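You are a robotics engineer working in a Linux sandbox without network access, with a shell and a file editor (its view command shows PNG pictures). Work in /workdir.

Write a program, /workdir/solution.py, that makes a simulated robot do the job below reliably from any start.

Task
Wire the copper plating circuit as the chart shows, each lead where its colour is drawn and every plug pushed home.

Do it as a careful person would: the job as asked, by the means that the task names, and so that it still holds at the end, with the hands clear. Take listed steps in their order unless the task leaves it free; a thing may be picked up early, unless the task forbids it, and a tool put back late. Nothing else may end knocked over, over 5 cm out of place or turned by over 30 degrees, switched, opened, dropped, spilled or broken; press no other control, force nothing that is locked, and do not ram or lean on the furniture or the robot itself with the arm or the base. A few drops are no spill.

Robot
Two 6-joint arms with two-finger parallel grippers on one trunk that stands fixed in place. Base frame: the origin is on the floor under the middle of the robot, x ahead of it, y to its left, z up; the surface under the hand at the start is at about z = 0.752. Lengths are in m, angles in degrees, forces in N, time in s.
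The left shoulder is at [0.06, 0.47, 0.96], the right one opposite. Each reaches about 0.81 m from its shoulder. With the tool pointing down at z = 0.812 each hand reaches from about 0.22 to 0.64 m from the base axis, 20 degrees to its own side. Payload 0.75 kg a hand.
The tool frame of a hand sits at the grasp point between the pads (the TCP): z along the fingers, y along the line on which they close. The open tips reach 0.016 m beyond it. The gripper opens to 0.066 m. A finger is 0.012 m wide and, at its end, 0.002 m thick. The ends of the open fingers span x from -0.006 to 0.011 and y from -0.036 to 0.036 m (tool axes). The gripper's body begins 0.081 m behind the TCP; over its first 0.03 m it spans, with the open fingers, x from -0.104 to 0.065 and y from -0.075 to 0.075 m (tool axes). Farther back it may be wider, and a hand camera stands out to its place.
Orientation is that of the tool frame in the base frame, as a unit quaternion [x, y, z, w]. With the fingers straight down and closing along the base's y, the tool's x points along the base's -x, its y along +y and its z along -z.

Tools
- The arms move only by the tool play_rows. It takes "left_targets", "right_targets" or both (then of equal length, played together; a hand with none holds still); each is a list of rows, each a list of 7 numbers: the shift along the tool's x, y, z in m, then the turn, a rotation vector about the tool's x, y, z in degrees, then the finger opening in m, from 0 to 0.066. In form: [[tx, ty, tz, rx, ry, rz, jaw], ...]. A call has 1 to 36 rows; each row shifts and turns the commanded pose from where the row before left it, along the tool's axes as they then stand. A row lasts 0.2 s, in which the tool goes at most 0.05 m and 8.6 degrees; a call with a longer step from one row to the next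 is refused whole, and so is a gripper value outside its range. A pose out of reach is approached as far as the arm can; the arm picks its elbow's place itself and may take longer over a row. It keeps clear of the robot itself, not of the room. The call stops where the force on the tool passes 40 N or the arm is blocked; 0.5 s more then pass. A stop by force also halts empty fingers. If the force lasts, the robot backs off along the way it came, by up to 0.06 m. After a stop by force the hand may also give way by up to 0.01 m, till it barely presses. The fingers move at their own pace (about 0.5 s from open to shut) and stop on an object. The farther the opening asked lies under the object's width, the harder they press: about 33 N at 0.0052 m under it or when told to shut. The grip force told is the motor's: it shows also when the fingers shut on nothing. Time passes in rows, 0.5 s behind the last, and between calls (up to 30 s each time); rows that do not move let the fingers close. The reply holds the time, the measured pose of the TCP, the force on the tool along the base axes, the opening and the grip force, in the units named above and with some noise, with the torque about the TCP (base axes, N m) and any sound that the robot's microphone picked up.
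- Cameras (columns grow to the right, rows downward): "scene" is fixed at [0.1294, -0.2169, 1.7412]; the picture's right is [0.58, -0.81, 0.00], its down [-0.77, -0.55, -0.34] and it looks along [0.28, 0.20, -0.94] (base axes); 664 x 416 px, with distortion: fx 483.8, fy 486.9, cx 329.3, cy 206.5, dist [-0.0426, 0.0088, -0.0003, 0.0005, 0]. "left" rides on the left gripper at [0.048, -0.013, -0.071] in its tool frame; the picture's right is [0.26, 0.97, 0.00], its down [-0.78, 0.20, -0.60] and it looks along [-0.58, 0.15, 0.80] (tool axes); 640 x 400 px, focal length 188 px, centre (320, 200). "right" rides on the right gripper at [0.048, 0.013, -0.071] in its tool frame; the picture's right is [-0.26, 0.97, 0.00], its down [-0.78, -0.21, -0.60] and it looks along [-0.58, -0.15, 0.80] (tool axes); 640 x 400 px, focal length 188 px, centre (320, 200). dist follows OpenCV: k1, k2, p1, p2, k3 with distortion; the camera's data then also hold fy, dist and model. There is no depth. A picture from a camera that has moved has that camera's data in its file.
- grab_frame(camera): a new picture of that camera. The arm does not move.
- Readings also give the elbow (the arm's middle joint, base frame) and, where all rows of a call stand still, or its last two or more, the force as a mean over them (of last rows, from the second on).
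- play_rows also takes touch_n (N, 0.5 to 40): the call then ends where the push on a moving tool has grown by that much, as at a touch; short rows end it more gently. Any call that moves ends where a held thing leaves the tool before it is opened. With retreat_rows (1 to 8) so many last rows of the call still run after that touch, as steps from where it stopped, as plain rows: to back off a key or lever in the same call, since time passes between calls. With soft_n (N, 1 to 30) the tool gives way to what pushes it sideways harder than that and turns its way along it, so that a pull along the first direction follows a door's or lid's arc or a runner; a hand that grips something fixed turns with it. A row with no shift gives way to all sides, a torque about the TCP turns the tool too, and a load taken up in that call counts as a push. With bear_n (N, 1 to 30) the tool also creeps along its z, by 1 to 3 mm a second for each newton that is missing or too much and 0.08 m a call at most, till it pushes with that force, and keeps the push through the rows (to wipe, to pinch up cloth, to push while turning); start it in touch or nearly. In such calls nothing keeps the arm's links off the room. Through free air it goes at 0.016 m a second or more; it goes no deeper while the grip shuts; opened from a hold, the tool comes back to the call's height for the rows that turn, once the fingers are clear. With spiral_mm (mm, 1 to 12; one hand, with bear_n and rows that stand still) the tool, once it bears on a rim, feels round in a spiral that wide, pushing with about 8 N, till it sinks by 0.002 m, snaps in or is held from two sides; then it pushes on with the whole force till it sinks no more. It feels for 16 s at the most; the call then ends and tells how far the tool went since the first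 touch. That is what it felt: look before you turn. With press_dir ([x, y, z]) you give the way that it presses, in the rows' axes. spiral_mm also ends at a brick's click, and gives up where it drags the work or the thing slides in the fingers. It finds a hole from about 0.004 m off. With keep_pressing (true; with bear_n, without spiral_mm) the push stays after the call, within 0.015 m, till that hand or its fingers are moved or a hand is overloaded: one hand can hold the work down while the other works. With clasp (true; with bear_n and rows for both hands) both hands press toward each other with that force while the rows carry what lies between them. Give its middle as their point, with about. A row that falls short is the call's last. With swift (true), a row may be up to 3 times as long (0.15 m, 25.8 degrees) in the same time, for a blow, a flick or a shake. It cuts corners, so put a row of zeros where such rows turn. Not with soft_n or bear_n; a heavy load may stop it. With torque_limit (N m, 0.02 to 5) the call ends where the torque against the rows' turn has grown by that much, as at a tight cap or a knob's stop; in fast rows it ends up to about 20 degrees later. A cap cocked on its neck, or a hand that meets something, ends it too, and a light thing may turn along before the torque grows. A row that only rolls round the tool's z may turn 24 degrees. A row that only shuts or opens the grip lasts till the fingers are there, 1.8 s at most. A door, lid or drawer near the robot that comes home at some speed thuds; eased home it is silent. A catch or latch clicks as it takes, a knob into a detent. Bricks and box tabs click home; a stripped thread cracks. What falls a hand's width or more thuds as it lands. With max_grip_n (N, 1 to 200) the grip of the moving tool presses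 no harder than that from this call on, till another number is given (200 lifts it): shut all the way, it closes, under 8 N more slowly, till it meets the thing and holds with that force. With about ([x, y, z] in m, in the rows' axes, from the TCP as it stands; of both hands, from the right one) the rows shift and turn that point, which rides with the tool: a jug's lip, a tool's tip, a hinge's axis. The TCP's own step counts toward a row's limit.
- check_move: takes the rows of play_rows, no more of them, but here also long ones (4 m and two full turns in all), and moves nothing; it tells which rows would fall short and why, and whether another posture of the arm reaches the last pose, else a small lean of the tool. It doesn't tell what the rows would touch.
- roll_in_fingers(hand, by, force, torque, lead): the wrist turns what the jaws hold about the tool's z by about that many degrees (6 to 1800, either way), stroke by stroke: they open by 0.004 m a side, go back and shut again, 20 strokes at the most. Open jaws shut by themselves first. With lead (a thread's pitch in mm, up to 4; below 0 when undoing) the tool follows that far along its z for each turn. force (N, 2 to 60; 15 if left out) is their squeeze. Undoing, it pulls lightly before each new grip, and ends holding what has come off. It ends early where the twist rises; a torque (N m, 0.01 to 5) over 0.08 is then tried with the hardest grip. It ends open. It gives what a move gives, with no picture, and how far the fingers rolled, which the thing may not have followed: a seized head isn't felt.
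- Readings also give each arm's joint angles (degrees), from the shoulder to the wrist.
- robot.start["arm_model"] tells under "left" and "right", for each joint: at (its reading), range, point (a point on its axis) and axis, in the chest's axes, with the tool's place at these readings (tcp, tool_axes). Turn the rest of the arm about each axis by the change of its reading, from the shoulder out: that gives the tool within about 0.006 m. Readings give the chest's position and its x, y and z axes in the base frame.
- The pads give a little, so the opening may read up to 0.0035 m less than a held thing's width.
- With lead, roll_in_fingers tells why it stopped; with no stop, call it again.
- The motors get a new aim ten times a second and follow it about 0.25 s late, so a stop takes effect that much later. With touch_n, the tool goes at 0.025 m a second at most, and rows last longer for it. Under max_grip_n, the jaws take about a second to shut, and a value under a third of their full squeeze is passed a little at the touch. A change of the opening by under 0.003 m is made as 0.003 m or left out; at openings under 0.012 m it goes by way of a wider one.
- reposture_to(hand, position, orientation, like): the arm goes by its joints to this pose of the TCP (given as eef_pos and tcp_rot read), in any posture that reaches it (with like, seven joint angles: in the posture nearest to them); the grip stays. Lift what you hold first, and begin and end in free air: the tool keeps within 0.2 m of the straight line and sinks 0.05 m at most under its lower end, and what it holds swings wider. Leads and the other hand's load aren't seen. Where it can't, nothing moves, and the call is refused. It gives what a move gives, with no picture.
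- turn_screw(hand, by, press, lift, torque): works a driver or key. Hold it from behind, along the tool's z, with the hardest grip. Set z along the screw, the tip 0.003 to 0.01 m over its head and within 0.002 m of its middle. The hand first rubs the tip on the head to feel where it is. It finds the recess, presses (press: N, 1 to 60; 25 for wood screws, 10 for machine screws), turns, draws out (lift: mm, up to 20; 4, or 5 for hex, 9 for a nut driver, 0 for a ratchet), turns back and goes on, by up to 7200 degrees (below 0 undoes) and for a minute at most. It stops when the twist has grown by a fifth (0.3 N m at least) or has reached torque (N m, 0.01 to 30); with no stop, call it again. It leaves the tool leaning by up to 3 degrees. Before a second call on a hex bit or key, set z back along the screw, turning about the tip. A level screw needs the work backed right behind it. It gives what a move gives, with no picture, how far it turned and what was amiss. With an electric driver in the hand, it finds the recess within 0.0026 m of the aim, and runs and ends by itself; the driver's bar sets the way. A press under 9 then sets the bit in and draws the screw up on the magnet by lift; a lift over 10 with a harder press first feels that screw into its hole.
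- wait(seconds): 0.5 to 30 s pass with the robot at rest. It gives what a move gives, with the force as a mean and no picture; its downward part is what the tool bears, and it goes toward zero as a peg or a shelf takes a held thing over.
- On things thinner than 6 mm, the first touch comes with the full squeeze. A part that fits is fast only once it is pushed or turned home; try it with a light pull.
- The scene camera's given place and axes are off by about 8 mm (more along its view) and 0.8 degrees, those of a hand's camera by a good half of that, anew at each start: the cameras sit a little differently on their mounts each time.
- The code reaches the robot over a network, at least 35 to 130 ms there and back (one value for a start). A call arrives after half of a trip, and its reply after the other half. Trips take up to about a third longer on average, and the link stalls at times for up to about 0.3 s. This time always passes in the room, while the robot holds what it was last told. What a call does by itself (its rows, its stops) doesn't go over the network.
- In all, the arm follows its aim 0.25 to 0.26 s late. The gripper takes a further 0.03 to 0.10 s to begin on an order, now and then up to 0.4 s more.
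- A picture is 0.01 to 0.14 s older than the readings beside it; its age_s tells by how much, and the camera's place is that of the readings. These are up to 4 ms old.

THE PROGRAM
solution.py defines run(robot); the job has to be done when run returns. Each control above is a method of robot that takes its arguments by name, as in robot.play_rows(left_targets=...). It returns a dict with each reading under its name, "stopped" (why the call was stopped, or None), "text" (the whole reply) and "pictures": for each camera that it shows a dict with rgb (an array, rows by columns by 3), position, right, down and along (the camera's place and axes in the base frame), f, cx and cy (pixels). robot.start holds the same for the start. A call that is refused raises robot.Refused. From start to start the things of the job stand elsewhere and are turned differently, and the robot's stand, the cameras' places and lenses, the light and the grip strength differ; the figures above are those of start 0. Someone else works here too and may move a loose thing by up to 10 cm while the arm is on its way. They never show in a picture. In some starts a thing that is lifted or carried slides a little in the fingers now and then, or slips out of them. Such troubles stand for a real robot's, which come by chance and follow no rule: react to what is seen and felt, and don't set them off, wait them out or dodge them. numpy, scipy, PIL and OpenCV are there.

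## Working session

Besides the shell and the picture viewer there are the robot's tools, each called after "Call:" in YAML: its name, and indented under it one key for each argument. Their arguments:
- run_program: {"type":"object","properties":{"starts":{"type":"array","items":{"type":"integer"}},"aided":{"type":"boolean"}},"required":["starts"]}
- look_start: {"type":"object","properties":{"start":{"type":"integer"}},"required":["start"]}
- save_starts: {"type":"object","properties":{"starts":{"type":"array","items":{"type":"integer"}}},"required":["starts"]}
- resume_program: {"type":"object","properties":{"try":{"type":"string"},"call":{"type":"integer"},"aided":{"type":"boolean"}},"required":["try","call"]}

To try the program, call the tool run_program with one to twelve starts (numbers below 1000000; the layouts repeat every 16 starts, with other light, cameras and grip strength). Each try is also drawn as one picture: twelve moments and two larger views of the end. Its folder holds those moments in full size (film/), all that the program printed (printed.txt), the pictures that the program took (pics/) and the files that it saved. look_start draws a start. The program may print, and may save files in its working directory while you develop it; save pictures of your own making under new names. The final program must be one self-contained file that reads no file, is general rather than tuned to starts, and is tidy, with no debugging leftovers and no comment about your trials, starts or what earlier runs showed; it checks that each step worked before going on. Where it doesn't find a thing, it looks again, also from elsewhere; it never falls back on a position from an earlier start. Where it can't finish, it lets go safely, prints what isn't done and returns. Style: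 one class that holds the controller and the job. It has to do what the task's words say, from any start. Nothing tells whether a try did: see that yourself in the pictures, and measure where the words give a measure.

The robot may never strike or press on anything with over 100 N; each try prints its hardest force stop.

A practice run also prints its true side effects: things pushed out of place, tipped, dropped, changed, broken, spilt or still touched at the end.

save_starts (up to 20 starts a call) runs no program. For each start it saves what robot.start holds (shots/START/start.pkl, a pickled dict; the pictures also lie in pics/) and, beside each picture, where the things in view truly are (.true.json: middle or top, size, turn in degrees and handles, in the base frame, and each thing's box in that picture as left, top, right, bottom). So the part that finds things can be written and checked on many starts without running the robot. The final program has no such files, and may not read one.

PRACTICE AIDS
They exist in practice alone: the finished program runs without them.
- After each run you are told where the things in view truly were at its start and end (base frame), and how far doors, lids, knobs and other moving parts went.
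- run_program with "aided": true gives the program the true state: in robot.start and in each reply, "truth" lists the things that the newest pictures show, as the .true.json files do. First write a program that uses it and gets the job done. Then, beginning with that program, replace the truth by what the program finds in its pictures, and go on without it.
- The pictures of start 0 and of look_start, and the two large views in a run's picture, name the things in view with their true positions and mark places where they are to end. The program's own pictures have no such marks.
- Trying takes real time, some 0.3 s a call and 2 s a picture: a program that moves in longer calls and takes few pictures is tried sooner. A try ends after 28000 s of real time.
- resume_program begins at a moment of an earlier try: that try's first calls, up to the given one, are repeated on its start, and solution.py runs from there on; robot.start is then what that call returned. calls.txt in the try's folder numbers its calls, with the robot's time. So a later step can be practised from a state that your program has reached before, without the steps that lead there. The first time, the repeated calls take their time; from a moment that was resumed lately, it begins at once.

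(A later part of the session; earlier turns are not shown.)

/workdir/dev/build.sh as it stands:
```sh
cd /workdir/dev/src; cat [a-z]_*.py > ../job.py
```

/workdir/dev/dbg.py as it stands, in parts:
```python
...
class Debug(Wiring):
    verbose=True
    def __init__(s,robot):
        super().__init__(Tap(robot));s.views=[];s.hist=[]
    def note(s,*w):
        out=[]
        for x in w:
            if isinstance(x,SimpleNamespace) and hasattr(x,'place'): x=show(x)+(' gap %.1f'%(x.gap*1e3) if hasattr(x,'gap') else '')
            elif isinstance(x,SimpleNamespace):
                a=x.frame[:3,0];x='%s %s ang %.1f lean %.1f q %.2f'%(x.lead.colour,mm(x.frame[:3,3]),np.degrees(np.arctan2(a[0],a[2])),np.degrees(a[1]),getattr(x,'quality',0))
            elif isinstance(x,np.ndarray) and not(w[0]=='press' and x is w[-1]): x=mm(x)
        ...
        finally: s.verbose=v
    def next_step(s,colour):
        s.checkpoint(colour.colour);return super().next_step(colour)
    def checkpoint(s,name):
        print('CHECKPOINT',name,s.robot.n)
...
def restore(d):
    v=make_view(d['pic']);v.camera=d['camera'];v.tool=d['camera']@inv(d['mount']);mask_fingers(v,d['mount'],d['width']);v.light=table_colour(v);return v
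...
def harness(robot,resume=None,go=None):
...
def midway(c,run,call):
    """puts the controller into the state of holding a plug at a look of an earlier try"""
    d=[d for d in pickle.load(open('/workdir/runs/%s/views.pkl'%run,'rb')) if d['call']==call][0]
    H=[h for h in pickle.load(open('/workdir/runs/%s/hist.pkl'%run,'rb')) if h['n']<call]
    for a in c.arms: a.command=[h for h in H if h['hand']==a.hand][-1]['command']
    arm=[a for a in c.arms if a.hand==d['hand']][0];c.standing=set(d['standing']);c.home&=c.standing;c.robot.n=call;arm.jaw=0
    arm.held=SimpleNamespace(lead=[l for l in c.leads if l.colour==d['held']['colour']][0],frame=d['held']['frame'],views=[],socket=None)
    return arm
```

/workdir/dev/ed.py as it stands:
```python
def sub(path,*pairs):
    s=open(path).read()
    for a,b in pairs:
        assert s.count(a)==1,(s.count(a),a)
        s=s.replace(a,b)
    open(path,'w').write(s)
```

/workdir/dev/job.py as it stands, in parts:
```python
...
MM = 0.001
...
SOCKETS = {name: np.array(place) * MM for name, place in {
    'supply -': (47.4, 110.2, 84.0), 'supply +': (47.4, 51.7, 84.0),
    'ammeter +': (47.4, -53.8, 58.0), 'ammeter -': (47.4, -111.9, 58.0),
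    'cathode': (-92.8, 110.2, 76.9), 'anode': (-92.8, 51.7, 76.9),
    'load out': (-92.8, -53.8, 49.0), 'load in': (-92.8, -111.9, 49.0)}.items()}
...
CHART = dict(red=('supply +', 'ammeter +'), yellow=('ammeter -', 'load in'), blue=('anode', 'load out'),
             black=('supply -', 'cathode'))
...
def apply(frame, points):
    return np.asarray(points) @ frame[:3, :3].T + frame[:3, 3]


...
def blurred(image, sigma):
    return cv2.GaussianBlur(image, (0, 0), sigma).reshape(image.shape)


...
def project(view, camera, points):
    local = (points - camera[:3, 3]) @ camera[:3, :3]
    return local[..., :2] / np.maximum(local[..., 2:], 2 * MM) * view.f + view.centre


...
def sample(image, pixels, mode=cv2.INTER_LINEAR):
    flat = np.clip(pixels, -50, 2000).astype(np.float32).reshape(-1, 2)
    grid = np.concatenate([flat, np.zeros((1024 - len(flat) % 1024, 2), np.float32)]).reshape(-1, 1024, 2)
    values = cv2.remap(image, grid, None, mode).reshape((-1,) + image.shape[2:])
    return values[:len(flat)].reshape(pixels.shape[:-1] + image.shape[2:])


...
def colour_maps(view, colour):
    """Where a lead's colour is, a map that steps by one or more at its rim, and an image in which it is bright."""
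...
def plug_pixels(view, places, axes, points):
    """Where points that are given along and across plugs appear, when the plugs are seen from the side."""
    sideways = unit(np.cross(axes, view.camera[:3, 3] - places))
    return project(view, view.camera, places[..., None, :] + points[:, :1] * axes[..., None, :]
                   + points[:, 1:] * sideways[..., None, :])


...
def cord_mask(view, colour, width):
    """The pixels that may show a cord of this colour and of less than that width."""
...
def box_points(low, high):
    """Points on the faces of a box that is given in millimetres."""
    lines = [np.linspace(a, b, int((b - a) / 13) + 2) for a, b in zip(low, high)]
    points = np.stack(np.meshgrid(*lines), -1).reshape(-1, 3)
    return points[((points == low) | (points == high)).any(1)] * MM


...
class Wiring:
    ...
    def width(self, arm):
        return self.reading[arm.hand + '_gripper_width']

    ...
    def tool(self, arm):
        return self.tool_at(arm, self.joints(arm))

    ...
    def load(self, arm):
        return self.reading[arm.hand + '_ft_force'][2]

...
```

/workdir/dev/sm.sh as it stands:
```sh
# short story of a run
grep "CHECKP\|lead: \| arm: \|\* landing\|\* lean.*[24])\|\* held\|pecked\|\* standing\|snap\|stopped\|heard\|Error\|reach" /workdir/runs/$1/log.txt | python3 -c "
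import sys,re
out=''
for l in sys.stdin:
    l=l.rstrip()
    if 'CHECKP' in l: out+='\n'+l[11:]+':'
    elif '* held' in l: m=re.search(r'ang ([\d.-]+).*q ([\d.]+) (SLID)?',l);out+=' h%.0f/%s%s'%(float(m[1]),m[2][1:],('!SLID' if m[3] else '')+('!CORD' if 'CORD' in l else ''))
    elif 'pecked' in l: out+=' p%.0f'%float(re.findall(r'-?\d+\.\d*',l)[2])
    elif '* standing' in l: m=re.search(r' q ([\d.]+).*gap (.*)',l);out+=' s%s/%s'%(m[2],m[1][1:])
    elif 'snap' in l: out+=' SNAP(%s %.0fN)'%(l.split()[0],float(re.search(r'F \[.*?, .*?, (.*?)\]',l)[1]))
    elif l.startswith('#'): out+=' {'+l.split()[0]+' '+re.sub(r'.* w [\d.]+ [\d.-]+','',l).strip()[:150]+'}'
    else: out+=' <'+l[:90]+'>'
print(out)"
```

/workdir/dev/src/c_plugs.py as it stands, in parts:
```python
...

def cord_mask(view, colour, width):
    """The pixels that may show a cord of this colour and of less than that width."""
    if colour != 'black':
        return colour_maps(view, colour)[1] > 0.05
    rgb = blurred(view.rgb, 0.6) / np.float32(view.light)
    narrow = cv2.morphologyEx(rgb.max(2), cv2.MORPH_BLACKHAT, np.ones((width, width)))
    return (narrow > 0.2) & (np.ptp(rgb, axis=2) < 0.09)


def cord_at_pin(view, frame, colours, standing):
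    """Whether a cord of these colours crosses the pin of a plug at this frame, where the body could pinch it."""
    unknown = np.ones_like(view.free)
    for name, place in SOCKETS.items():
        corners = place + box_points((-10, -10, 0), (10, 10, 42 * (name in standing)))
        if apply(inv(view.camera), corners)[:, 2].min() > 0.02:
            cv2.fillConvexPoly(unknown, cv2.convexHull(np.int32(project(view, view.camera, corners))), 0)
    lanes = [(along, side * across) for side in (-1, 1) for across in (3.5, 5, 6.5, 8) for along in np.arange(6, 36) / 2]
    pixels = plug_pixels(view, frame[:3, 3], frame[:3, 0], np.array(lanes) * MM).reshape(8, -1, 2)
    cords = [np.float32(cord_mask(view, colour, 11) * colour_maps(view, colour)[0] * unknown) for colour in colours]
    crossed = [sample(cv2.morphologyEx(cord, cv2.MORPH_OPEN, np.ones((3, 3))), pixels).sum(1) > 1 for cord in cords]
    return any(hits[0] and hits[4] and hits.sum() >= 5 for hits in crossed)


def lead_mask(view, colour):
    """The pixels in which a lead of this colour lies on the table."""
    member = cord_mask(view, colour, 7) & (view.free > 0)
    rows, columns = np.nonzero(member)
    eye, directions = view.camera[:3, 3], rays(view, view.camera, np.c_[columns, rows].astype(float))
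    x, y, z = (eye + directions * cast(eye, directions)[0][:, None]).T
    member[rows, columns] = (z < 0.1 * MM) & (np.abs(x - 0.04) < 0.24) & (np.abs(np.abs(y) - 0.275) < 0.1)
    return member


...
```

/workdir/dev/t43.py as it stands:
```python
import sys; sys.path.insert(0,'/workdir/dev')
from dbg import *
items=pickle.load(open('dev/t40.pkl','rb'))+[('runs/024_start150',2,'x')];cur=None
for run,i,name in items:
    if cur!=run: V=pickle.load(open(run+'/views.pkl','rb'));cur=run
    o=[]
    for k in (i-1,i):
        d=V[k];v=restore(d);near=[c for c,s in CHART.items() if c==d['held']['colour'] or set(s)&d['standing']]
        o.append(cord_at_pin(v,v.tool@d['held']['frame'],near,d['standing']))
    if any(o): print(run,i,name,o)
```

Call:
run_program:
  starts: [168,166,177,178]

```text
start 168: the program ran to its end; ended at 2189 s after 1668 calls; force stops 1, the hardest at 40 N; side effects: none; picture: runs/027_start168/film.png
truly, at the start (base frame, m): red test lead middle [0.474, 0.199, 0.742]; red banana plug middle [0.341, 0.243, 0.747], turned -110.0 degrees; red banana plug middle [0.326, 0.202, 0.747], turned -110.0 degrees; yellow test lead middle [0.456, -0.26, 0.743]; yellow banana plug middle [0.326, -0.195, 0.747], turned -108.0 degrees; yellow banana plug middle [0.312, -0.237, 0.747], turned -108.0 degrees; blue test lead middle [0.583, 0.28, 0.743]; blue banana plug middle [0.447, 0.331, 0.747], turned -102.0 degrees; blue banana plug middle [0.438, 0.288, 0.747], turned -102.0 degrees; black test lead middle [0.585, -0.339, 0.742]; black banana plug middle [0.445, -0.329, 0.747], turned -96.0 degrees; black banana plug middle [0.44, -0.372, 0.747], turned -96.0 degrees; centrifuge rotor middle [0.385, -0.475, 0.761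], turned -90.0 degrees
truly, at the end (base frame, m): red test lead middle [0.589, 0.036, 0.842]; red banana plug middle [0.515, -0.052, 0.81], turned -117.0 degrees; red banana plug middle [0.515, 0.052, 0.836], turned 92.0 degrees; yellow test lead middle [0.43, -0.017, 0.839]; yellow banana plug middle [0.515, -0.11, 0.811], turned -129.0 degrees; yellow banana plug middle [0.376, -0.11, 0.801], turned -66.0 degrees; blue test lead middle [0.448, 0.054, 0.84]; blue banana plug middle [0.376, 0.052, 0.828], turned -42.0 degrees; blue banana plug middle [0.376, -0.052, 0.8], turned -113.0 degrees; black test lead middle [0.46, 0.143, 0.817]; black banana plug middle [0.515, 0.111, 0.838], turned 159.0 degrees; black banana plug middle [0.376, 0.11, 0.829], turned 134.0 degrees; centrifuge rotor middle [0.385, -0.475, 0.761], turned -90.0 degrees; centrifuge lid middle [0.605, -0.475, 0.777], turned -90.0 degrees; red bottle cap middle [0.565, 0.588, 0.76], turned -90.0 degrees; bench centrifuge middle [0.495, -0.675, 0.796], turned -90.0 degrees
yellow lead: the pin did not find the hole
black lead: the fingers did not get the plug
black lead: the pin did not find the hole
black lead: the plug has slipped out
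black lead: the plug is not where it was
black lead: the plug is not where it was
black lead: the plug is not where it was
black lead: the pin did not find the hole
black lead: the plug is not where it was
black lead: the plug is not where it was
black lead: the left arm was stopped: stopped in row 1 (left hand): the force on the tool passed its limit at 40 N (the readings are from after the stop); the commanded pose is now the measured one
black lead: the plug is not where it was
black lead: the plug is not where it was
black lead: the plug is not where it was
black lead: the plug is not where it was
All eight plugs are home.

start 166: the program ran to its end; ended at 492 s after 358 calls; force stops 0; side effects: none; picture: runs/027_start166/film.png
truly, at the start (base frame, m): red test lead middle [0.539, 0.125, 0.742]; red banana plug middle [0.399, 0.15, 0.747], turned -95.0 degrees; red banana plug middle [0.395, 0.107, 0.747], turned -95.0 degrees; yellow test lead middle [0.488, -0.326, 0.743]; yellow banana plug middle [0.343, -0.309, 0.747], turned -88.0 degrees; yellow banana plug middle [0.345, -0.352, 0.747], turned -88.0 degrees; blue test lead middle [0.474, 0.188, 0.742]; blue banana plug middle [0.344, 0.222, 0.747], turned -114.0 degrees; blue banana plug middle [0.327, 0.181, 0.747], turned -114.0 degrees; black test lead middle [0.618, -0.45, 0.743]; black banana plug middle [0.491, -0.38, 0.747], turned -110.0 degrees; black banana plug middle [0.476, -0.421, 0.747], turned -110.0 degrees; centrifuge rotor middle [0.385, -0.575, 0.761], turned -90.0 degrees
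truly, at the end (base frame, m): red test lead middle [0.594, -0.101, 0.813]; red banana plug middle [0.515, -0.048, 0.836], turned -113.0 degrees; red banana plug middle [0.515, -0.152, 0.81], turned -153.0 degrees; yellow test lead middle [0.493, -0.266, 0.803]; yellow banana plug middle [0.515, -0.21, 0.81], turned -90.0 degrees; yellow banana plug middle [0.376, -0.21, 0.8], turned -100.0 degrees; blue test lead middle [0.439, -0.071, 0.821]; blue banana plug middle [0.376, -0.048, 0.828], turned -120.0 degrees; blue banana plug middle [0.376, -0.152, 0.8], turned -129.0 degrees; black test lead middle [0.497, -0.046, 0.843]; black banana plug middle [0.515, 0.01, 0.836], turned -75.0 degrees; black banana plug middle [0.376, 0.01, 0.828], turned -36.0 degrees; centrifuge rotor middle [0.385, -0.575, 0.761], turned -90.0 degrees; centrifuge lid middle [0.605, -0.575, 0.777], turned -90.0 degrees; red bottle cap middle [0.565, 0.488, 0.76], turned -90.0 degrees; bench centrifuge middle [0.495, -0.775, 0.796], turned -90.0 degrees
All eight plugs are home.

start 177: the program ran to its end; ended at 728 s after 531 calls; force stops 0; side effects: none; picture: runs/027_start177/film.png
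truly, at the start (base frame, m): red test lead middle [0.535, 0.163, 0.743]; red banana plug middle [0.388, 0.147, 0.747], turned -83.0 degrees; red banana plug middle [0.407, 0.105, 0.747], turned -80.0 degrees; yellow test lead middle [0.487, -0.371, 0.743]; yellow banana plug middle [0.36, -0.3, 0.747], turned -111.0 degrees; yellow banana plug middle [0.345, -0.341, 0.747], turned -111.0 degrees; blue test lead middle [0.531, 0.173, 0.744]; blue banana plug middle [0.415, 0.241, 0.747], turned -102.0 degrees; blue banana plug middle [0.375, 0.193, 0.747], turned -103.0 degrees; black test lead middle [0.454, -0.437, 0.743]; black banana plug middle [0.316, -0.392, 0.747], turned -99.0 degrees; black banana plug middle [0.309, -0.436, 0.747], turned -99.0 degrees; wiring chart middle [0.747, -0.234, 0.873], turned -96.0 degrees; centrifuge rotor middle [0.385, -0.575, 0.761], turned -90.0 degrees
truly, at the end (base frame, m): red test lead middle [0.594, -0.079, 0.823]; red banana plug middle [0.515, -0.152, 0.81], turned -113.0 degrees; red banana plug middle [0.515, -0.048, 0.836], turned 69.0 degrees; yellow test lead middle [0.496, -0.259, 0.802]; yellow banana plug middle [0.515, -0.21, 0.81], turned -90.0 degrees; yellow banana plug middle [0.376, -0.21, 0.8], turned -44.0 degrees; blue test lead middle [0.436, -0.108, 0.827]; blue banana plug middle [0.376, -0.152, 0.8], turned 90.0 degrees; blue banana plug middle [0.376, -0.048, 0.828], turned -133.0 degrees; black test lead middle [0.498, -0.045, 0.84]; black banana plug middle [0.515, 0.01, 0.836], turned -70.0 degrees; black banana plug middle [0.376, 0.01, 0.828], turned -40.0 degrees; centrifuge rotor middle [0.385, -0.575, 0.761], turned -90.0 degrees; centrifuge lid middle [0.605, -0.575, 0.777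], turned -90.0 degrees; red bottle cap middle [0.565, 0.488, 0.76], turned -90.0 degrees; bench centrifuge middle [0.495, -0.775, 0.796], turned -90.0 degrees
blue lead: the plug is no longer in anode
blue lead: the plug is not where it was
blue lead: the plug is not where it was
All eight plugs are home.

start 178: the program ran to its end; ended at 730 s after 615 calls; force stops 0; side effects: none; picture: runs/027_start178/film.png
truly, at the start (base frame, m): red test lead middle [0.591, 0.305, 0.743]; red banana plug middle [0.452, 0.263, 0.747], turned -64.0 degrees; red banana plug middle [0.471, 0.223, 0.747], turned -65.0 degrees; yellow test lead middle [0.613, -0.201, 0.742]; yellow banana plug middle [0.466, -0.211, 0.747], turned -68.0 degrees; yellow banana plug middle [0.482, -0.252, 0.747], turned -68.0 degrees; blue test lead middle [0.495, 0.3, 0.743]; blue banana plug middle [0.365, 0.33, 0.747], turned -115.0 degrees; blue banana plug middle [0.346, 0.29, 0.747], turned -115.0 degrees; black test lead middle [0.541, -0.289, 0.743]; black banana plug middle [0.397, -0.274, 0.747], turned -87.0 degrees; black banana plug middle [0.399, -0.318, 0.747], turned -87.0 degrees; centrifuge rotor middle [0.385, -0.475, 0.761], turned -90.0 degrees
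truly, at the end (base frame, m): red test lead middle [0.595, 0.002, 0.814]; red banana plug middle [0.515, 0.052, 0.836], turned -156.0 degrees; red banana plug middle [0.515, -0.052, 0.81], turned -115.0 degrees; yellow test lead middle [0.488, -0.164, 0.802]; yellow banana plug middle [0.515, -0.11, 0.81], turned -90.0 degrees; yellow banana plug middle [0.376, -0.11, 0.8], turned -15.0 degrees; blue test lead middle [0.454, 0.055, 0.838]; blue banana plug middle [0.376, 0.052, 0.828], turned -46.0 degrees; blue banana plug middle [0.376, -0.052, 0.8], turned -111.0 degrees; black test lead middle [0.496, 0.069, 0.849]; black banana plug middle [0.515, 0.11, 0.836], turned -67.0 degrees; black banana plug middle [0.376, 0.11, 0.828], turned 163.0 degrees; centrifuge rotor middle [0.385, -0.475, 0.761], turned -90.0 degrees; centrifuge lid middle [0.605, -0.475, 0.777], turned -90.0 degrees; red bottle cap middle [0.565, 0.588, 0.76], turned -90.0 degrees; bench centrifuge middle [0.495, -0.675, 0.796], turned -90.0 degrees
black lead: the pin did not find the hole
All eight plugs are home.
```

View /workdir/runs/027_start168/film.png

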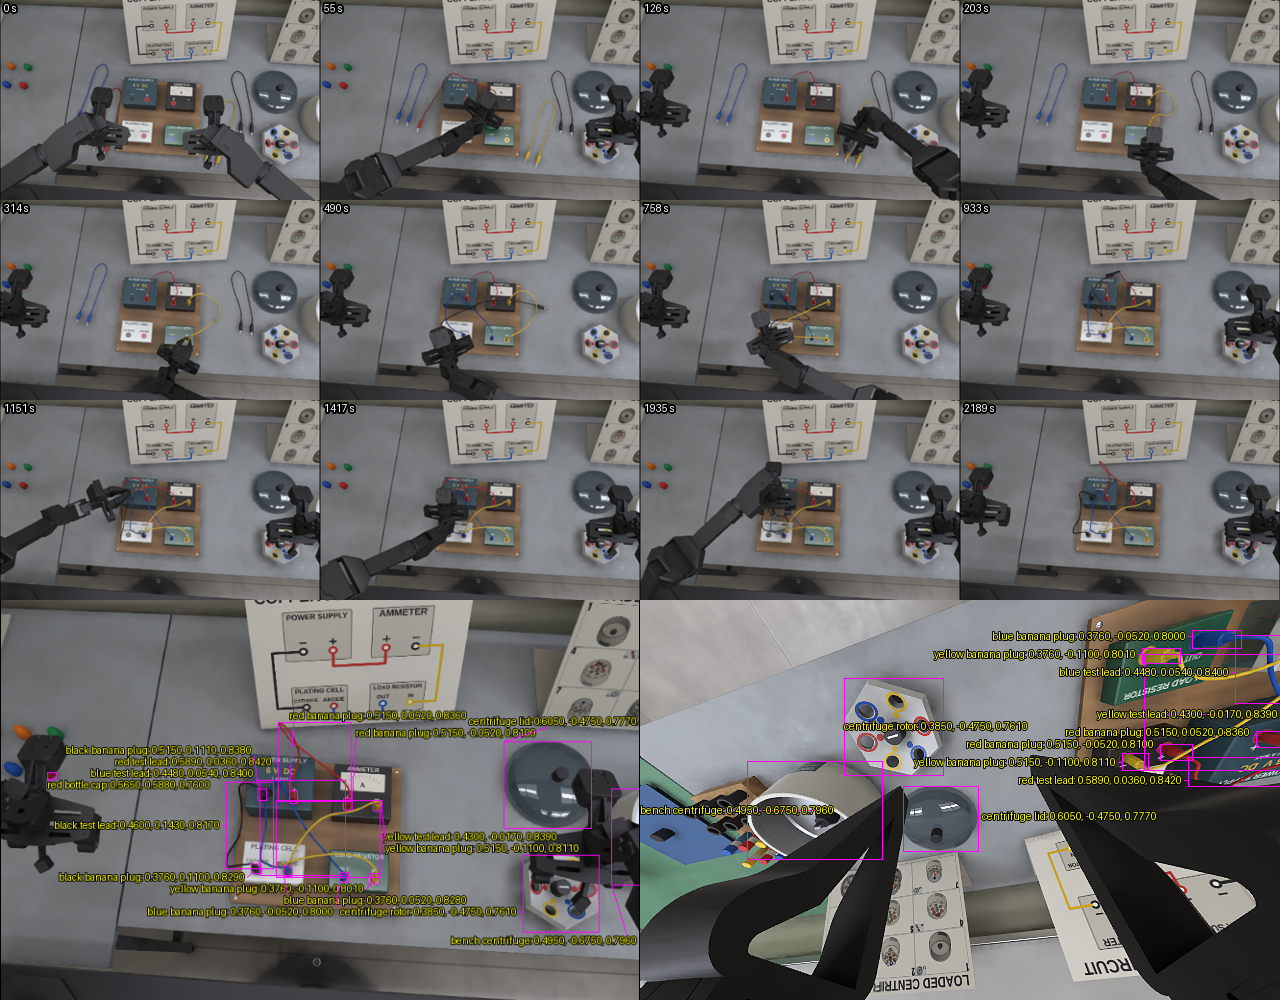

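```bash
cd /workdir; ls runs/027_start168 runs/027_start168/pics | head -30; ls runs/027_start168/pics | wc -l; head -30 runs/027_start168/calls.txt | cut -c1-200
```

```text
runs/027_start168:
calls.txt
film
film.png
pics
printed.txt
solution.py

runs/027_start168/pics:
000_left.json
000_left.png
000_right.json
000_right.png
000_scene.json
000_scene.png
004_right.json
004_right.png
008_left.json
008_left.png
010_left.json
010_left.png
013_left.json
013_left.png
015_left.json
015_left.png
020_left.json
020_left.png
023_left.json
023_left.png
030_left.json
632
1 6.3 s play_rows
2 8.7 s play_rows
3 8.9 s grab_frame
4 12.2 s play_rows
5 14.9 s play_rows
6 15.1 s grab_frame
7 16.7 s play_rows
8 16.8 s grab_frame
9 19.4 s play_rows
10 19.5 s grab_frame
11 21.1 s play_rows
12 21.2 s grab_frame
13 22.7 s play_rows
14 23.7 s play_rows
15 24.8 s play_rows
16 24.9 s grab_frame
17 26.7 s play_rows
18 28.1 s play_rows
19 28.2 s grab_frame
20 34.5 s play_rows
21 38.6 s play_rows
22 43.5 s play_rows
23 47.8 s play_rows
24 48.0 s grab_frame
25 50.1 s play_rows
26 50.2 s grab_frame
27 52.2 s play_rows
28 52.4 s grab_frame
29 54.2 s play_rows
30 55.1 s play_rows
```

```bash
cd /workdir; cat dev/mont.py; python3 - <<'E'
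import glob,re
calls=[l.split() for l in open('runs/027_start168/calls.txt')]
g=[(int(c[0]),float(c[1])) for c in calls if c[3]=='grab_frame']
p=sorted(glob.glob('runs/027_start168/pics/*.png'),key=lambda s:int(re.findall(r'(\d+)_',s.split('/')[-1])[0]))
print(len(g),len(p))
print([(a,b,x.split('/')[-1][:-4]) for (a,b),x in zip(g,p[3:])][:140])
E
cat runs/027_start168/pics/004_right.json
```

```text
import sys,pickle; sys.path.insert(0,'/workdir/dev')
from dbg import *
V=pickle.load(open(sys.argv[1]+'/views.pkl','rb'));idx=eval(sys.argv[2]);crop=eval(sys.argv[3]) if len(sys.argv)>3 else (0,0,640,400,1,3)
x0,y0,x1,y1,k,n=crop
ims=[]
for i in idx:
    im=cv2.resize(V[i]['pic']['rgb'][y0:y1,x0:x1],None,fx=k,fy=k,interpolation=cv2.INTER_CUBIC);cv2.putText(im,str(i),(5,22),0,.7,(255,0,255),2);ims.append(im)
while len(ims)%n: ims.append(ims[0]*0)
cv2.imwrite('/workdir/view/a.png',np.vstack([np.hstack(ims[i:i+n]) for i in range(0,len(ims),n)])[:,:,::-1])
313 316
[(3, 8.9, '004_right'), (6, 15.1, '008_left'), (8, 16.8, '010_left'), (10, 19.5, '013_left'), (12, 21.2, '015_left'), (16, 24.9, '020_left'), (19, 28.2, '023_left'), (24, 48.0, '030_left'), (26, 50.2, '033_left'), (28, 52.4, '035_left'), (47, 71.2, '057_left'), (49, 77.2, '061_left'), (51, 79.3, '063_left'), (53, 80.9, '065_left'), (57, 84.8, '070_left'), (60, 88.1, '074_left'), (62, 93.7, '077_left'), (64, 95.9, '079_left'), (66, 98.1, '081_left'), (80, 111.9, '098_left'), (83, 119.9, '102_right'), (85, 122.7, '104_right'), (87, 124.5, '106_right'), (91, 128.7, '111_right'), (94, 132.0, '114_right'), (96, 138.6, '117_right'), (98, 140.6, '119_right'), (100, 142.7, '121_right'), (113, 155.2, '136_right'), (115, 160.9, '138_right'), (117, 163.4, '141_right'), (119, 165.1, '143_right'), (123, 168.8, '147_right'), (126, 172.1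, '151_right'), (128, 178.8, '153_right'), (130, 180.8, '155_right'), (132, 183.3, '158_right'), (154, 204.7, '182_right'), (176, 225.9, '205_right'), (198, 247.6, '229_right'), (221, 269.5, '254_right'), (230, 286.9, '264_right'), (232, 289.5, '266_right'), (234, 291.2, '268_right'), (238, 294.7, '272_right'), (241, 297.8, '276_right'), (243, 305.2, '278_right'), (245, 308.1, '280_right'), (247, 310.2, '282_right'), (262, 324.4, '298_right'), (265, 333.9, '302_left'), (267, 336.1, '304_left'), (269, 337.8, '306_left'), (273, 341.7, '310_left'), (276, 345.0, '313_left'), (278, 351.3, '316_left'), (280, 353.5, '318_left'), (282, 355.7, '320_left'), (306, 378.0, '345_left'), (340, 410.2, '380_left'), (342, 416.0, '383_left'), (344, 420.0, '385_left'), (346, 421.9, '387_left'), (350, 425.4, '391_left'), (353, 428.6, '394_left'), (355, 436.9, '396_left'), (357, 439.3, '399_left'), (359, 441.6, '401_left'), (373, 455.3, '415_left'), (376, 464.4, '419_right'), (378, 466.8, '421_right'), (380, 468.7, '423_right'), (384, 472.5, '427_right'), (387, 476.1, '430_right'), (389, 483.2, '432_right'), (391, 485.5, '434_right'), (393, 487.7, '436_right'), (396, 491.6, '440_right'), (398, 493.6, '442_right'), (400, 495.9, '444_right'), (424, 518.8, '469_right'), (427, 530.6, '472_left'), (429, 532.5, '474_left'), (433, 538.2, '478_left'), (435, 541.5, '480_left'), (437, 543.8, '482_left'), (439, 546.0, '485_left'), (460, 565.6, '506_left'), (463, 573.9, '509_right'), (465, 578.0, '512_right'), (467, 580.0, '514_right'), (473, 586.1, '520_right'), (480, 597.8, '527_right'), (482, 600.2, '529_right'), (484, 603.4, '531_right'), (486, 607.9, '533_right'), (488, 609.9, '536_right'), (490, 615.5, '538_right'), (492, 617.4, '540_right'), (497, 622.2, '545_right'), (500, 625.5, '548_right'), (505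, 637.3, '553_right'), (508, 640.8, '556_right'), (510, 647.4, '559_right'), (512, 649.4, '561_right'), (514, 651.5, '563_right'), (538, 679.1, '587_right'), (543, 684.9, '593_right'), (569, 711.6, '619_right'), (605, 748.1, '656_right'), (630, 775.2, '682_right'), (639, 794.0, '691_right'), (641, 796.6, '693_right'), (643, 798.5, '696_right'), (648, 803.6, '701_right'), (651, 807.4, '704_right'), (653, 814.3, '706_right'), (660, 830.7, '713_left'), (662, 832.5, '715_left'), (674, 844.4, '728_left'), (679, 867.4, '733_left'), (681, 869.7, '735_left'), (683, 871.8, '737_left'), (705, 892.6, '760_left'), (708, 903.1, '763_right'), (710, 905.7, '765_right'), (712, 909.0, '767_right'), (714, 913.8, '769_right'), (716, 916.0, '771_right'), (718, 919.1, '773_right'), (720, 922.9, '775_right'), (722, 928.3, '777_right'), (725, 937.3, '781_left'), (728, 944.9, '784_right'), (730, 947.4, '786_right'), (732, 950.7, '788_right'), (734, 955.3, '790_right'), (736, 960.0, '792_right'), (738, 965.7, '794_right'), (740, 968.2, '796_right')]
{"position": [0.4272, -0.2486, 0.995], "right": [0.293, 0.9557, -0.0273], "down": [0.9271, -0.2771, 0.2525], "along": [0.2338, -0.0993, -0.9673], "f": 188.2, "cx": 320.0, "cy": 200.0, "age_s": 0.028}
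```

```bash
cd /workdir; cat > dev/pm.py <<'E'
# montage of a run's own pictures: RUN "[numbers]" "(x0,y0,x1,y1,scale,cols)"
import sys,glob,cv2,numpy as np
x0,y0,x1,y1,k,n=eval(sys.argv[3]) if len(sys.argv)>3 else (0,0,640,400,.66,3)
ims=[]
for i in eval(sys.argv[2]):
    f=glob.glob('/workdir/runs/%s/pics/%03d_*.png'%(sys.argv[1],i))[0]
    im=cv2.resize(cv2.imread(f)[y0:y1,x0:x1],None,fx=k,fy=k,interpolation=cv2.INTER_CUBIC if k>1 else cv2.INTER_AREA);cv2.putText(im,str(i),(5,22),0,.7,(255,0,255),2);ims.append(im)
while len(ims)%n: ims.append(ims[0]*0)
cv2.imwrite('/workdir/view/a.png',np.vstack([np.hstack(ims[i:i+n]) for i in range(0,len(ims),n)]))
E
python3 dev/pm.py 027_start168 "[153,155,158,182,205,229,254,278,282,298,320,345]" "(220,40,420,240,1.6,4)"
```

```text
(no output)
```

View /workdir/view/a.png

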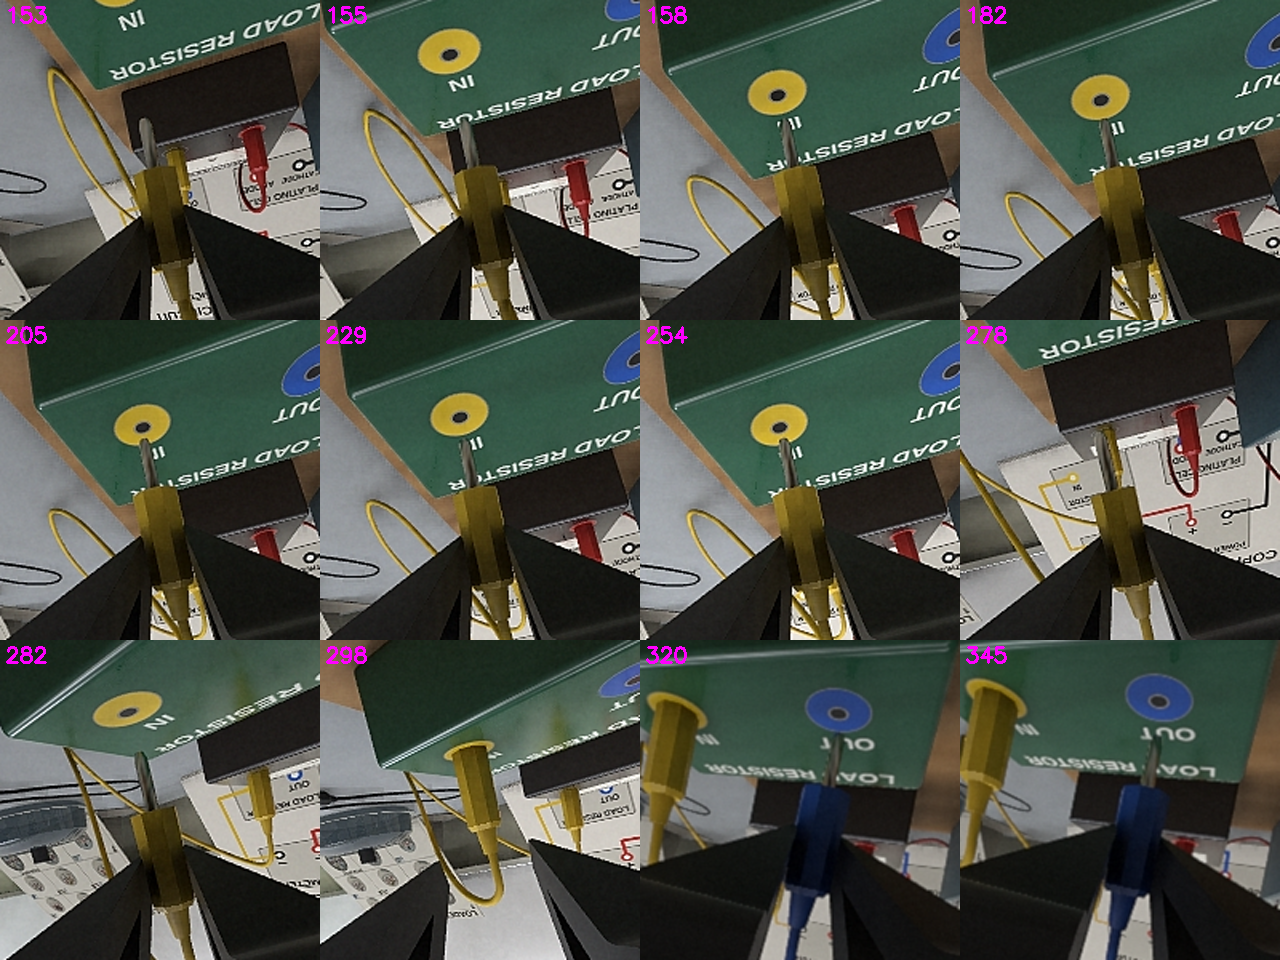

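```bash
cd /workdir; cat > dev/t45.py <<'E'
import sys; sys.path.insert(0,'/workdir/dev')
from dbg import *
rows=[]
for run,idx in eval(sys.argv[1]):
  V=pickle.load(open('runs/%s/views.pkl'%run,'rb'))
  for i in idx:
    d=V[i];v=restore(d);c=d['held']['colour']
    crop=lambda im: cv2.resize(np.ascontiguousarray(im[90:190,270:370]),None,fx=3,fy=3,interpolation=cv2.INTER_NEAREST)
    r,g,b=np.moveaxis(blurred(v.rgb,.6)/np.float32(v.light),-1,0)
    m=colour_maps(v,c)
    g3=lambda a: np.repeat(np.uint8(np.clip(a,0,1)*255)[...,None],3,2)
    rows.append(np.hstack([crop(d['pic']['rgb']),crop(g3(m[0]*1.)),crop(g3(m[1])),crop(g3(m[2][...,0]/60))]))
cv2.imwrite('view/a.png',np.vstack(rows)[...,::-1])
E
sh dev/sm.sh 026_start150; python3 dev/t45.py "[('026_start150',[0,1,2]),('024_start150',[2])]"
```

```text
 h56/.31 h55/.30 h56/.31 p-5 SNAP(#270 28N) s4.0/.45
```

View /workdir/view/a.png

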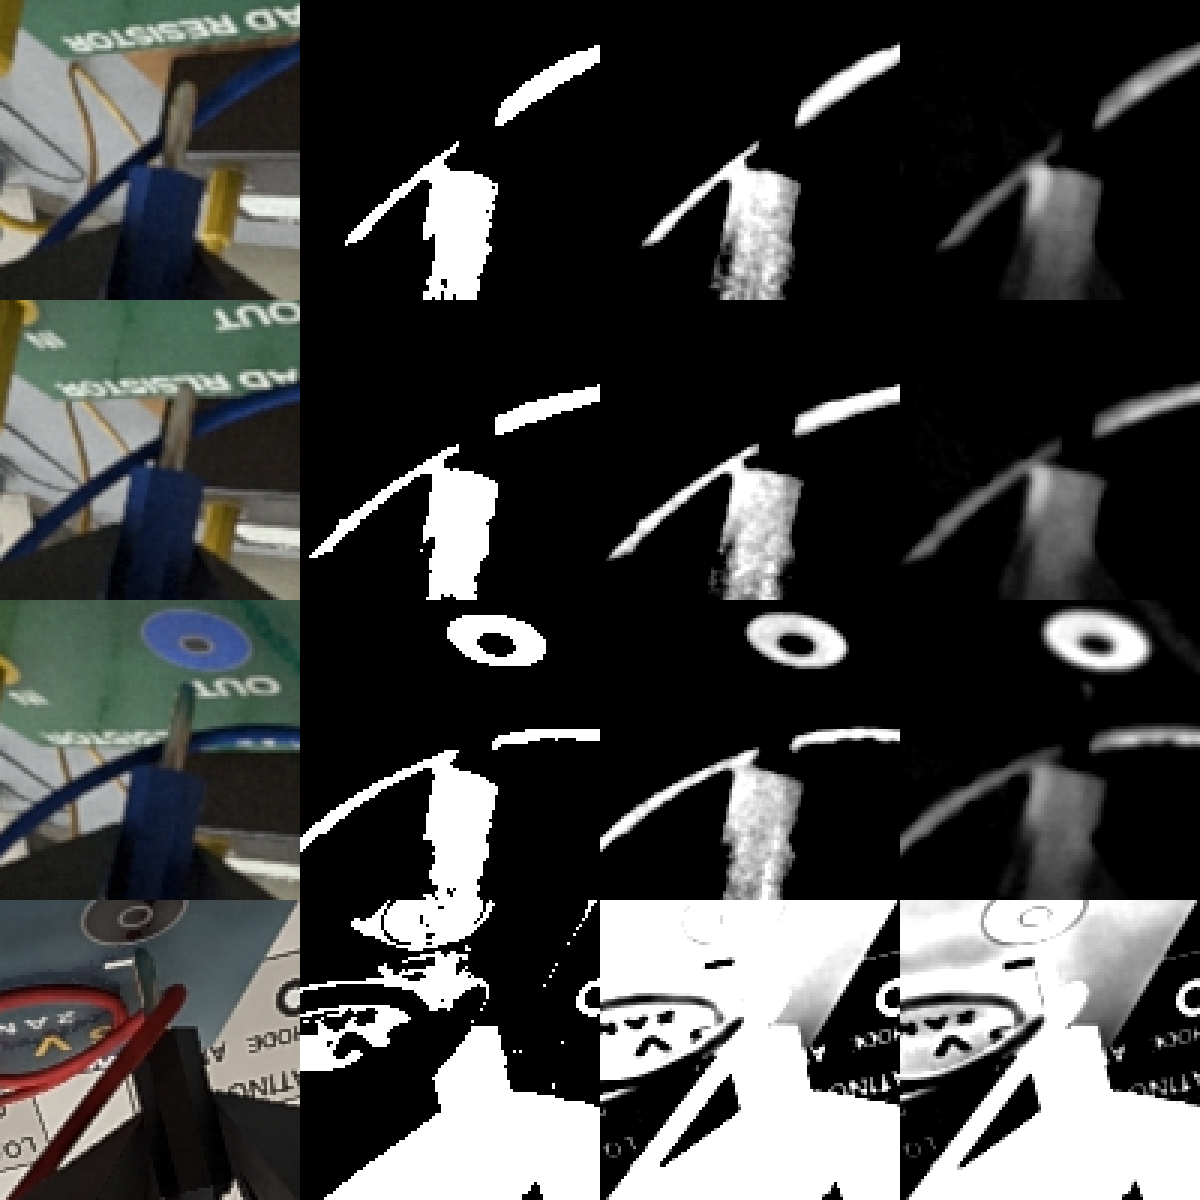

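```bash
cd /workdir; cat > dev/t46.py <<'E'
import sys; sys.path.insert(0,'/workdir/dev')
from dbg import *
import job
items=pickle.load(open('dev/t40.pkl','rb'))+[('runs/024_start150',2,'x'),('runs/026_start150',2,'x')];cur=None
def det(view, frame, colours, standing, th, op):
    unknown = np.ones_like(view.free)
    for name, place in SOCKETS.items():
        corners = place + box_points((-10, -10, 0), (10, 10, 42 * (name in standing)))
        if apply(inv(view.camera), corners)[:, 2].min() > 0.02:
            cv2.fillConvexPoly(unknown, cv2.convexHull(np.int32(project(view, view.camera, corners))), 0)
    lanes = [(along, side * across) for side in (-1, 1) for across in (3.5, 5, 6.5, 8) for along in np.arange(6, 36) / 2]
    pixels = plug_pixels(view, frame[:3, 3], frame[:3, 0], np.array(lanes) * MM).reshape(8, -1, 2)
    cords = [np.float32((cord_mask(view, c, 11)*colour_maps(view,c)[0] if c=='black' else colour_maps(view,c)[1]>(th if c=='blue' else .5)) * unknown) for c in colours]
    crossed = [sample(cv2.morphologyEx(cord, cv2.MORPH_OPEN, np.ones((op, op))), pixels).sum(1) > 1 for cord in cords]
    return ''.join(c[0]+c[-1] for c,hits in zip(colours,crossed) if hits[0] and hits[4] and hits.sum() >= 5)
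for run,i,name in items:
    if cur!=run: V=pickle.load(open(run+'/views.pkl','rb'));cur=run
    o=[]
    for k in (i-1,i):
        d=V[k];v=restore(d);near=[c for c,s in CHART.items() if c==d['held']['colour'] or set(s)&d['standing']]
        o.append([det(v,v.tool@d['held']['frame'],near,d['standing'],th,op) for th,op in((.5,3),(.05,3),(.5,2),(.05,2))])
    if any(any(x) for x in o): print(run,i,name,o)
E
python3 dev/t46.py
```

```text
runs/018_start154 60 anode [['', '', '', ''], ['', 'be', 'be', 'be']]
runs/018_start157 61 load out [['yw', 'yw', 'yw', 'yw'], ['', '', '', '']]
runs/019_start150 25 supply + [['', '', 'rd', 'rd'], ['', '', 'rd', 'rd']]
runs/019_start150 54 load out [['be', 'be', 'be', 'be'], ['be', 'be', 'be', 'be']]
runs/019_start150 84 supply - [['rd', 'rd', 'rd', 'rd'], ['rd', 'rd', 'rd', 'rd']]
runs/019_start158 56 anode [['be', 'be', 'be', 'be'], ['be', 'be', 'be', 'be']]
runs/019_start158 63 load out [['be', 'be', 'be', 'be'], ['be', 'be', 'be', 'be']]
runs/019_start160 56 anode [['', 'be', 'be', 'be'], ['', '', '', '']]
runs/024_start150 2 x [['rd', 'rd', 'rd', 'rd'], ['rd', 'rd', 'rd', 'rd']]
runs/026_start150 2 x [['', 'be', 'be', 'be'], ['be', 'be', 'be', 'be']]
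```

```bash
cd /workdir; sed -i "s/(th if c=='blue' else .5)/th/; s/((.5,3),(.05,3),(.5,2),(.05,2))/((.5,3),(.3,3),(.2,3),(.05,3))/" dev/t46.py; python3 dev/t46.py
```

```text
runs/018_start154 44 load in [['', 'yw', 'yw', 'yw'], ['', '', '', '']]
runs/018_start154 60 anode [['', '', '', ''], ['', '', 'be', 'be']]
runs/018_start157 61 load out [['yw', 'yw', 'yw', 'yw'], ['', '', '', '']]
runs/018_start157 81 supply - [['', 'yw', 'yw', 'yw'], ['', '', '', '']]
runs/019_start150 25 supply + [['', '', '', 'rd'], ['', 'rd', 'rd', 'rd']]
runs/019_start150 54 load out [['be', 'be', 'be', 'be'], ['be', 'be', 'be', 'be']]
runs/019_start150 84 supply - [['rd', 'rd', 'rd', 'rd'], ['rd', 'rd', 'rd', 'rd']]
runs/019_start158 56 anode [['be', 'be', 'be', 'be'], ['be', 'be', 'be', 'be']]
runs/019_start158 63 load out [['be', 'be', 'be', 'be'], ['be', 'be', 'be', 'be']]
runs/019_start160 56 anode [['', 'be', 'be', 'be'], ['', '', '', '']]
runs/019_start165 38 load in [['', '', '', 'yw'], ['', '', '', '']]
runs/024_start150 2 x [['rd', 'rd', 'rd', 'rd'], ['rd', 'rd', 'rd', 'rd']]
runs/026_start150 2 x [['', '', 'be', 'be'], ['be', 'be', 'be', 'be']]
```

```bash
cd /workdir; python3 - <<'E'
import sys; sys.path.insert(0,'dev')
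from ed import sub
sub('dev/src/c_plugs.py',("cords = [np.float32(cord_mask(view, colour, 11) * colour_maps(view, colour)[0] * unknown) for colour in colours]","cords = [np.float32(cord_mask(view, colour, 11) * unknown) for colour in colours]"))
E
sh dev/build.sh; sed -i "s/+\[('runs\/024_start150',2,'x')\]/+[('runs\/024_start150',2,'x'),('runs\/026_start150',2,'x')]/" dev/t43.py; python3 dev/t43.py
```

```text
runs/018_start154 44 load in [True, False]
runs/018_start154 60 anode [False, True]
runs/018_start157 61 load out [True, False]
runs/018_start157 81 supply - [True, False]
runs/019_start145 101 cathode [False, True]
runs/019_start147 89 cathode [False, True]
runs/019_start150 25 supply + [True, True]
runs/019_start150 54 load out [True, True]
runs/019_start150 84 supply - [True, True]
runs/019_start150 98 cathode [False, True]
runs/019_start152 105 cathode [False, True]
runs/019_start158 56 anode [True, True]
runs/019_start158 63 load out [True, True]
runs/019_start159 84 cathode [False, True]
runs/019_start160 56 anode [True, False]
runs/019_start165 38 load in [True, False]
runs/024_start150 2 x [True, True]
runs/026_start150 2 x [True, True]
```

```bash
cd /workdir; python3 - <<'E'
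import sys; sys.path.insert(0,'dev')
from ed import sub
sub('dev/src/c_plugs.py',("cords = [np.float32(cord_mask(view, colour, 11) * unknown) for colour in colours]","cords = [np.float32(cord_mask(view, colour, 11, 0.64) * unknown) for colour in colours]"),
('''def cord_mask(view, colour, width):
    """The pixels that may show a cord of this colour and of less than that width."""''','''def cord_mask(view, colour, width, brightness):
    """The pixels that may show a cord of this colour; a black one has less than that width and brightness."""'''),
("return (narrow > 0.2) & (np.ptp(rgb, axis=2) < 0.09)","return (narrow > 0.2) & (np.ptp(rgb, axis=2) < 0.09) & (rgb.max(2) < brightness)"),
("cord_mask(view, colour, 7) &","cord_mask(view, colour, 7, 1) &"))
sub('dev/dbg.py',("""    def next_step(s,colour):
""","""    def next_step(s,colour):
        if s.robot.n>s.limit: raise KeyError('limit')
"""),("    verbose=True\n","    verbose=True;limit=900\n"))
E
sh dev/build.sh; python3 dev/t43.py | wc -l; cat > solution.py <<'E'
import sys
sys.path.insert(0, '/workdir/dev')
from dbg import *
def run(robot):
    Debug.limit=620
    harness(robot)
E
```

```text
13
```

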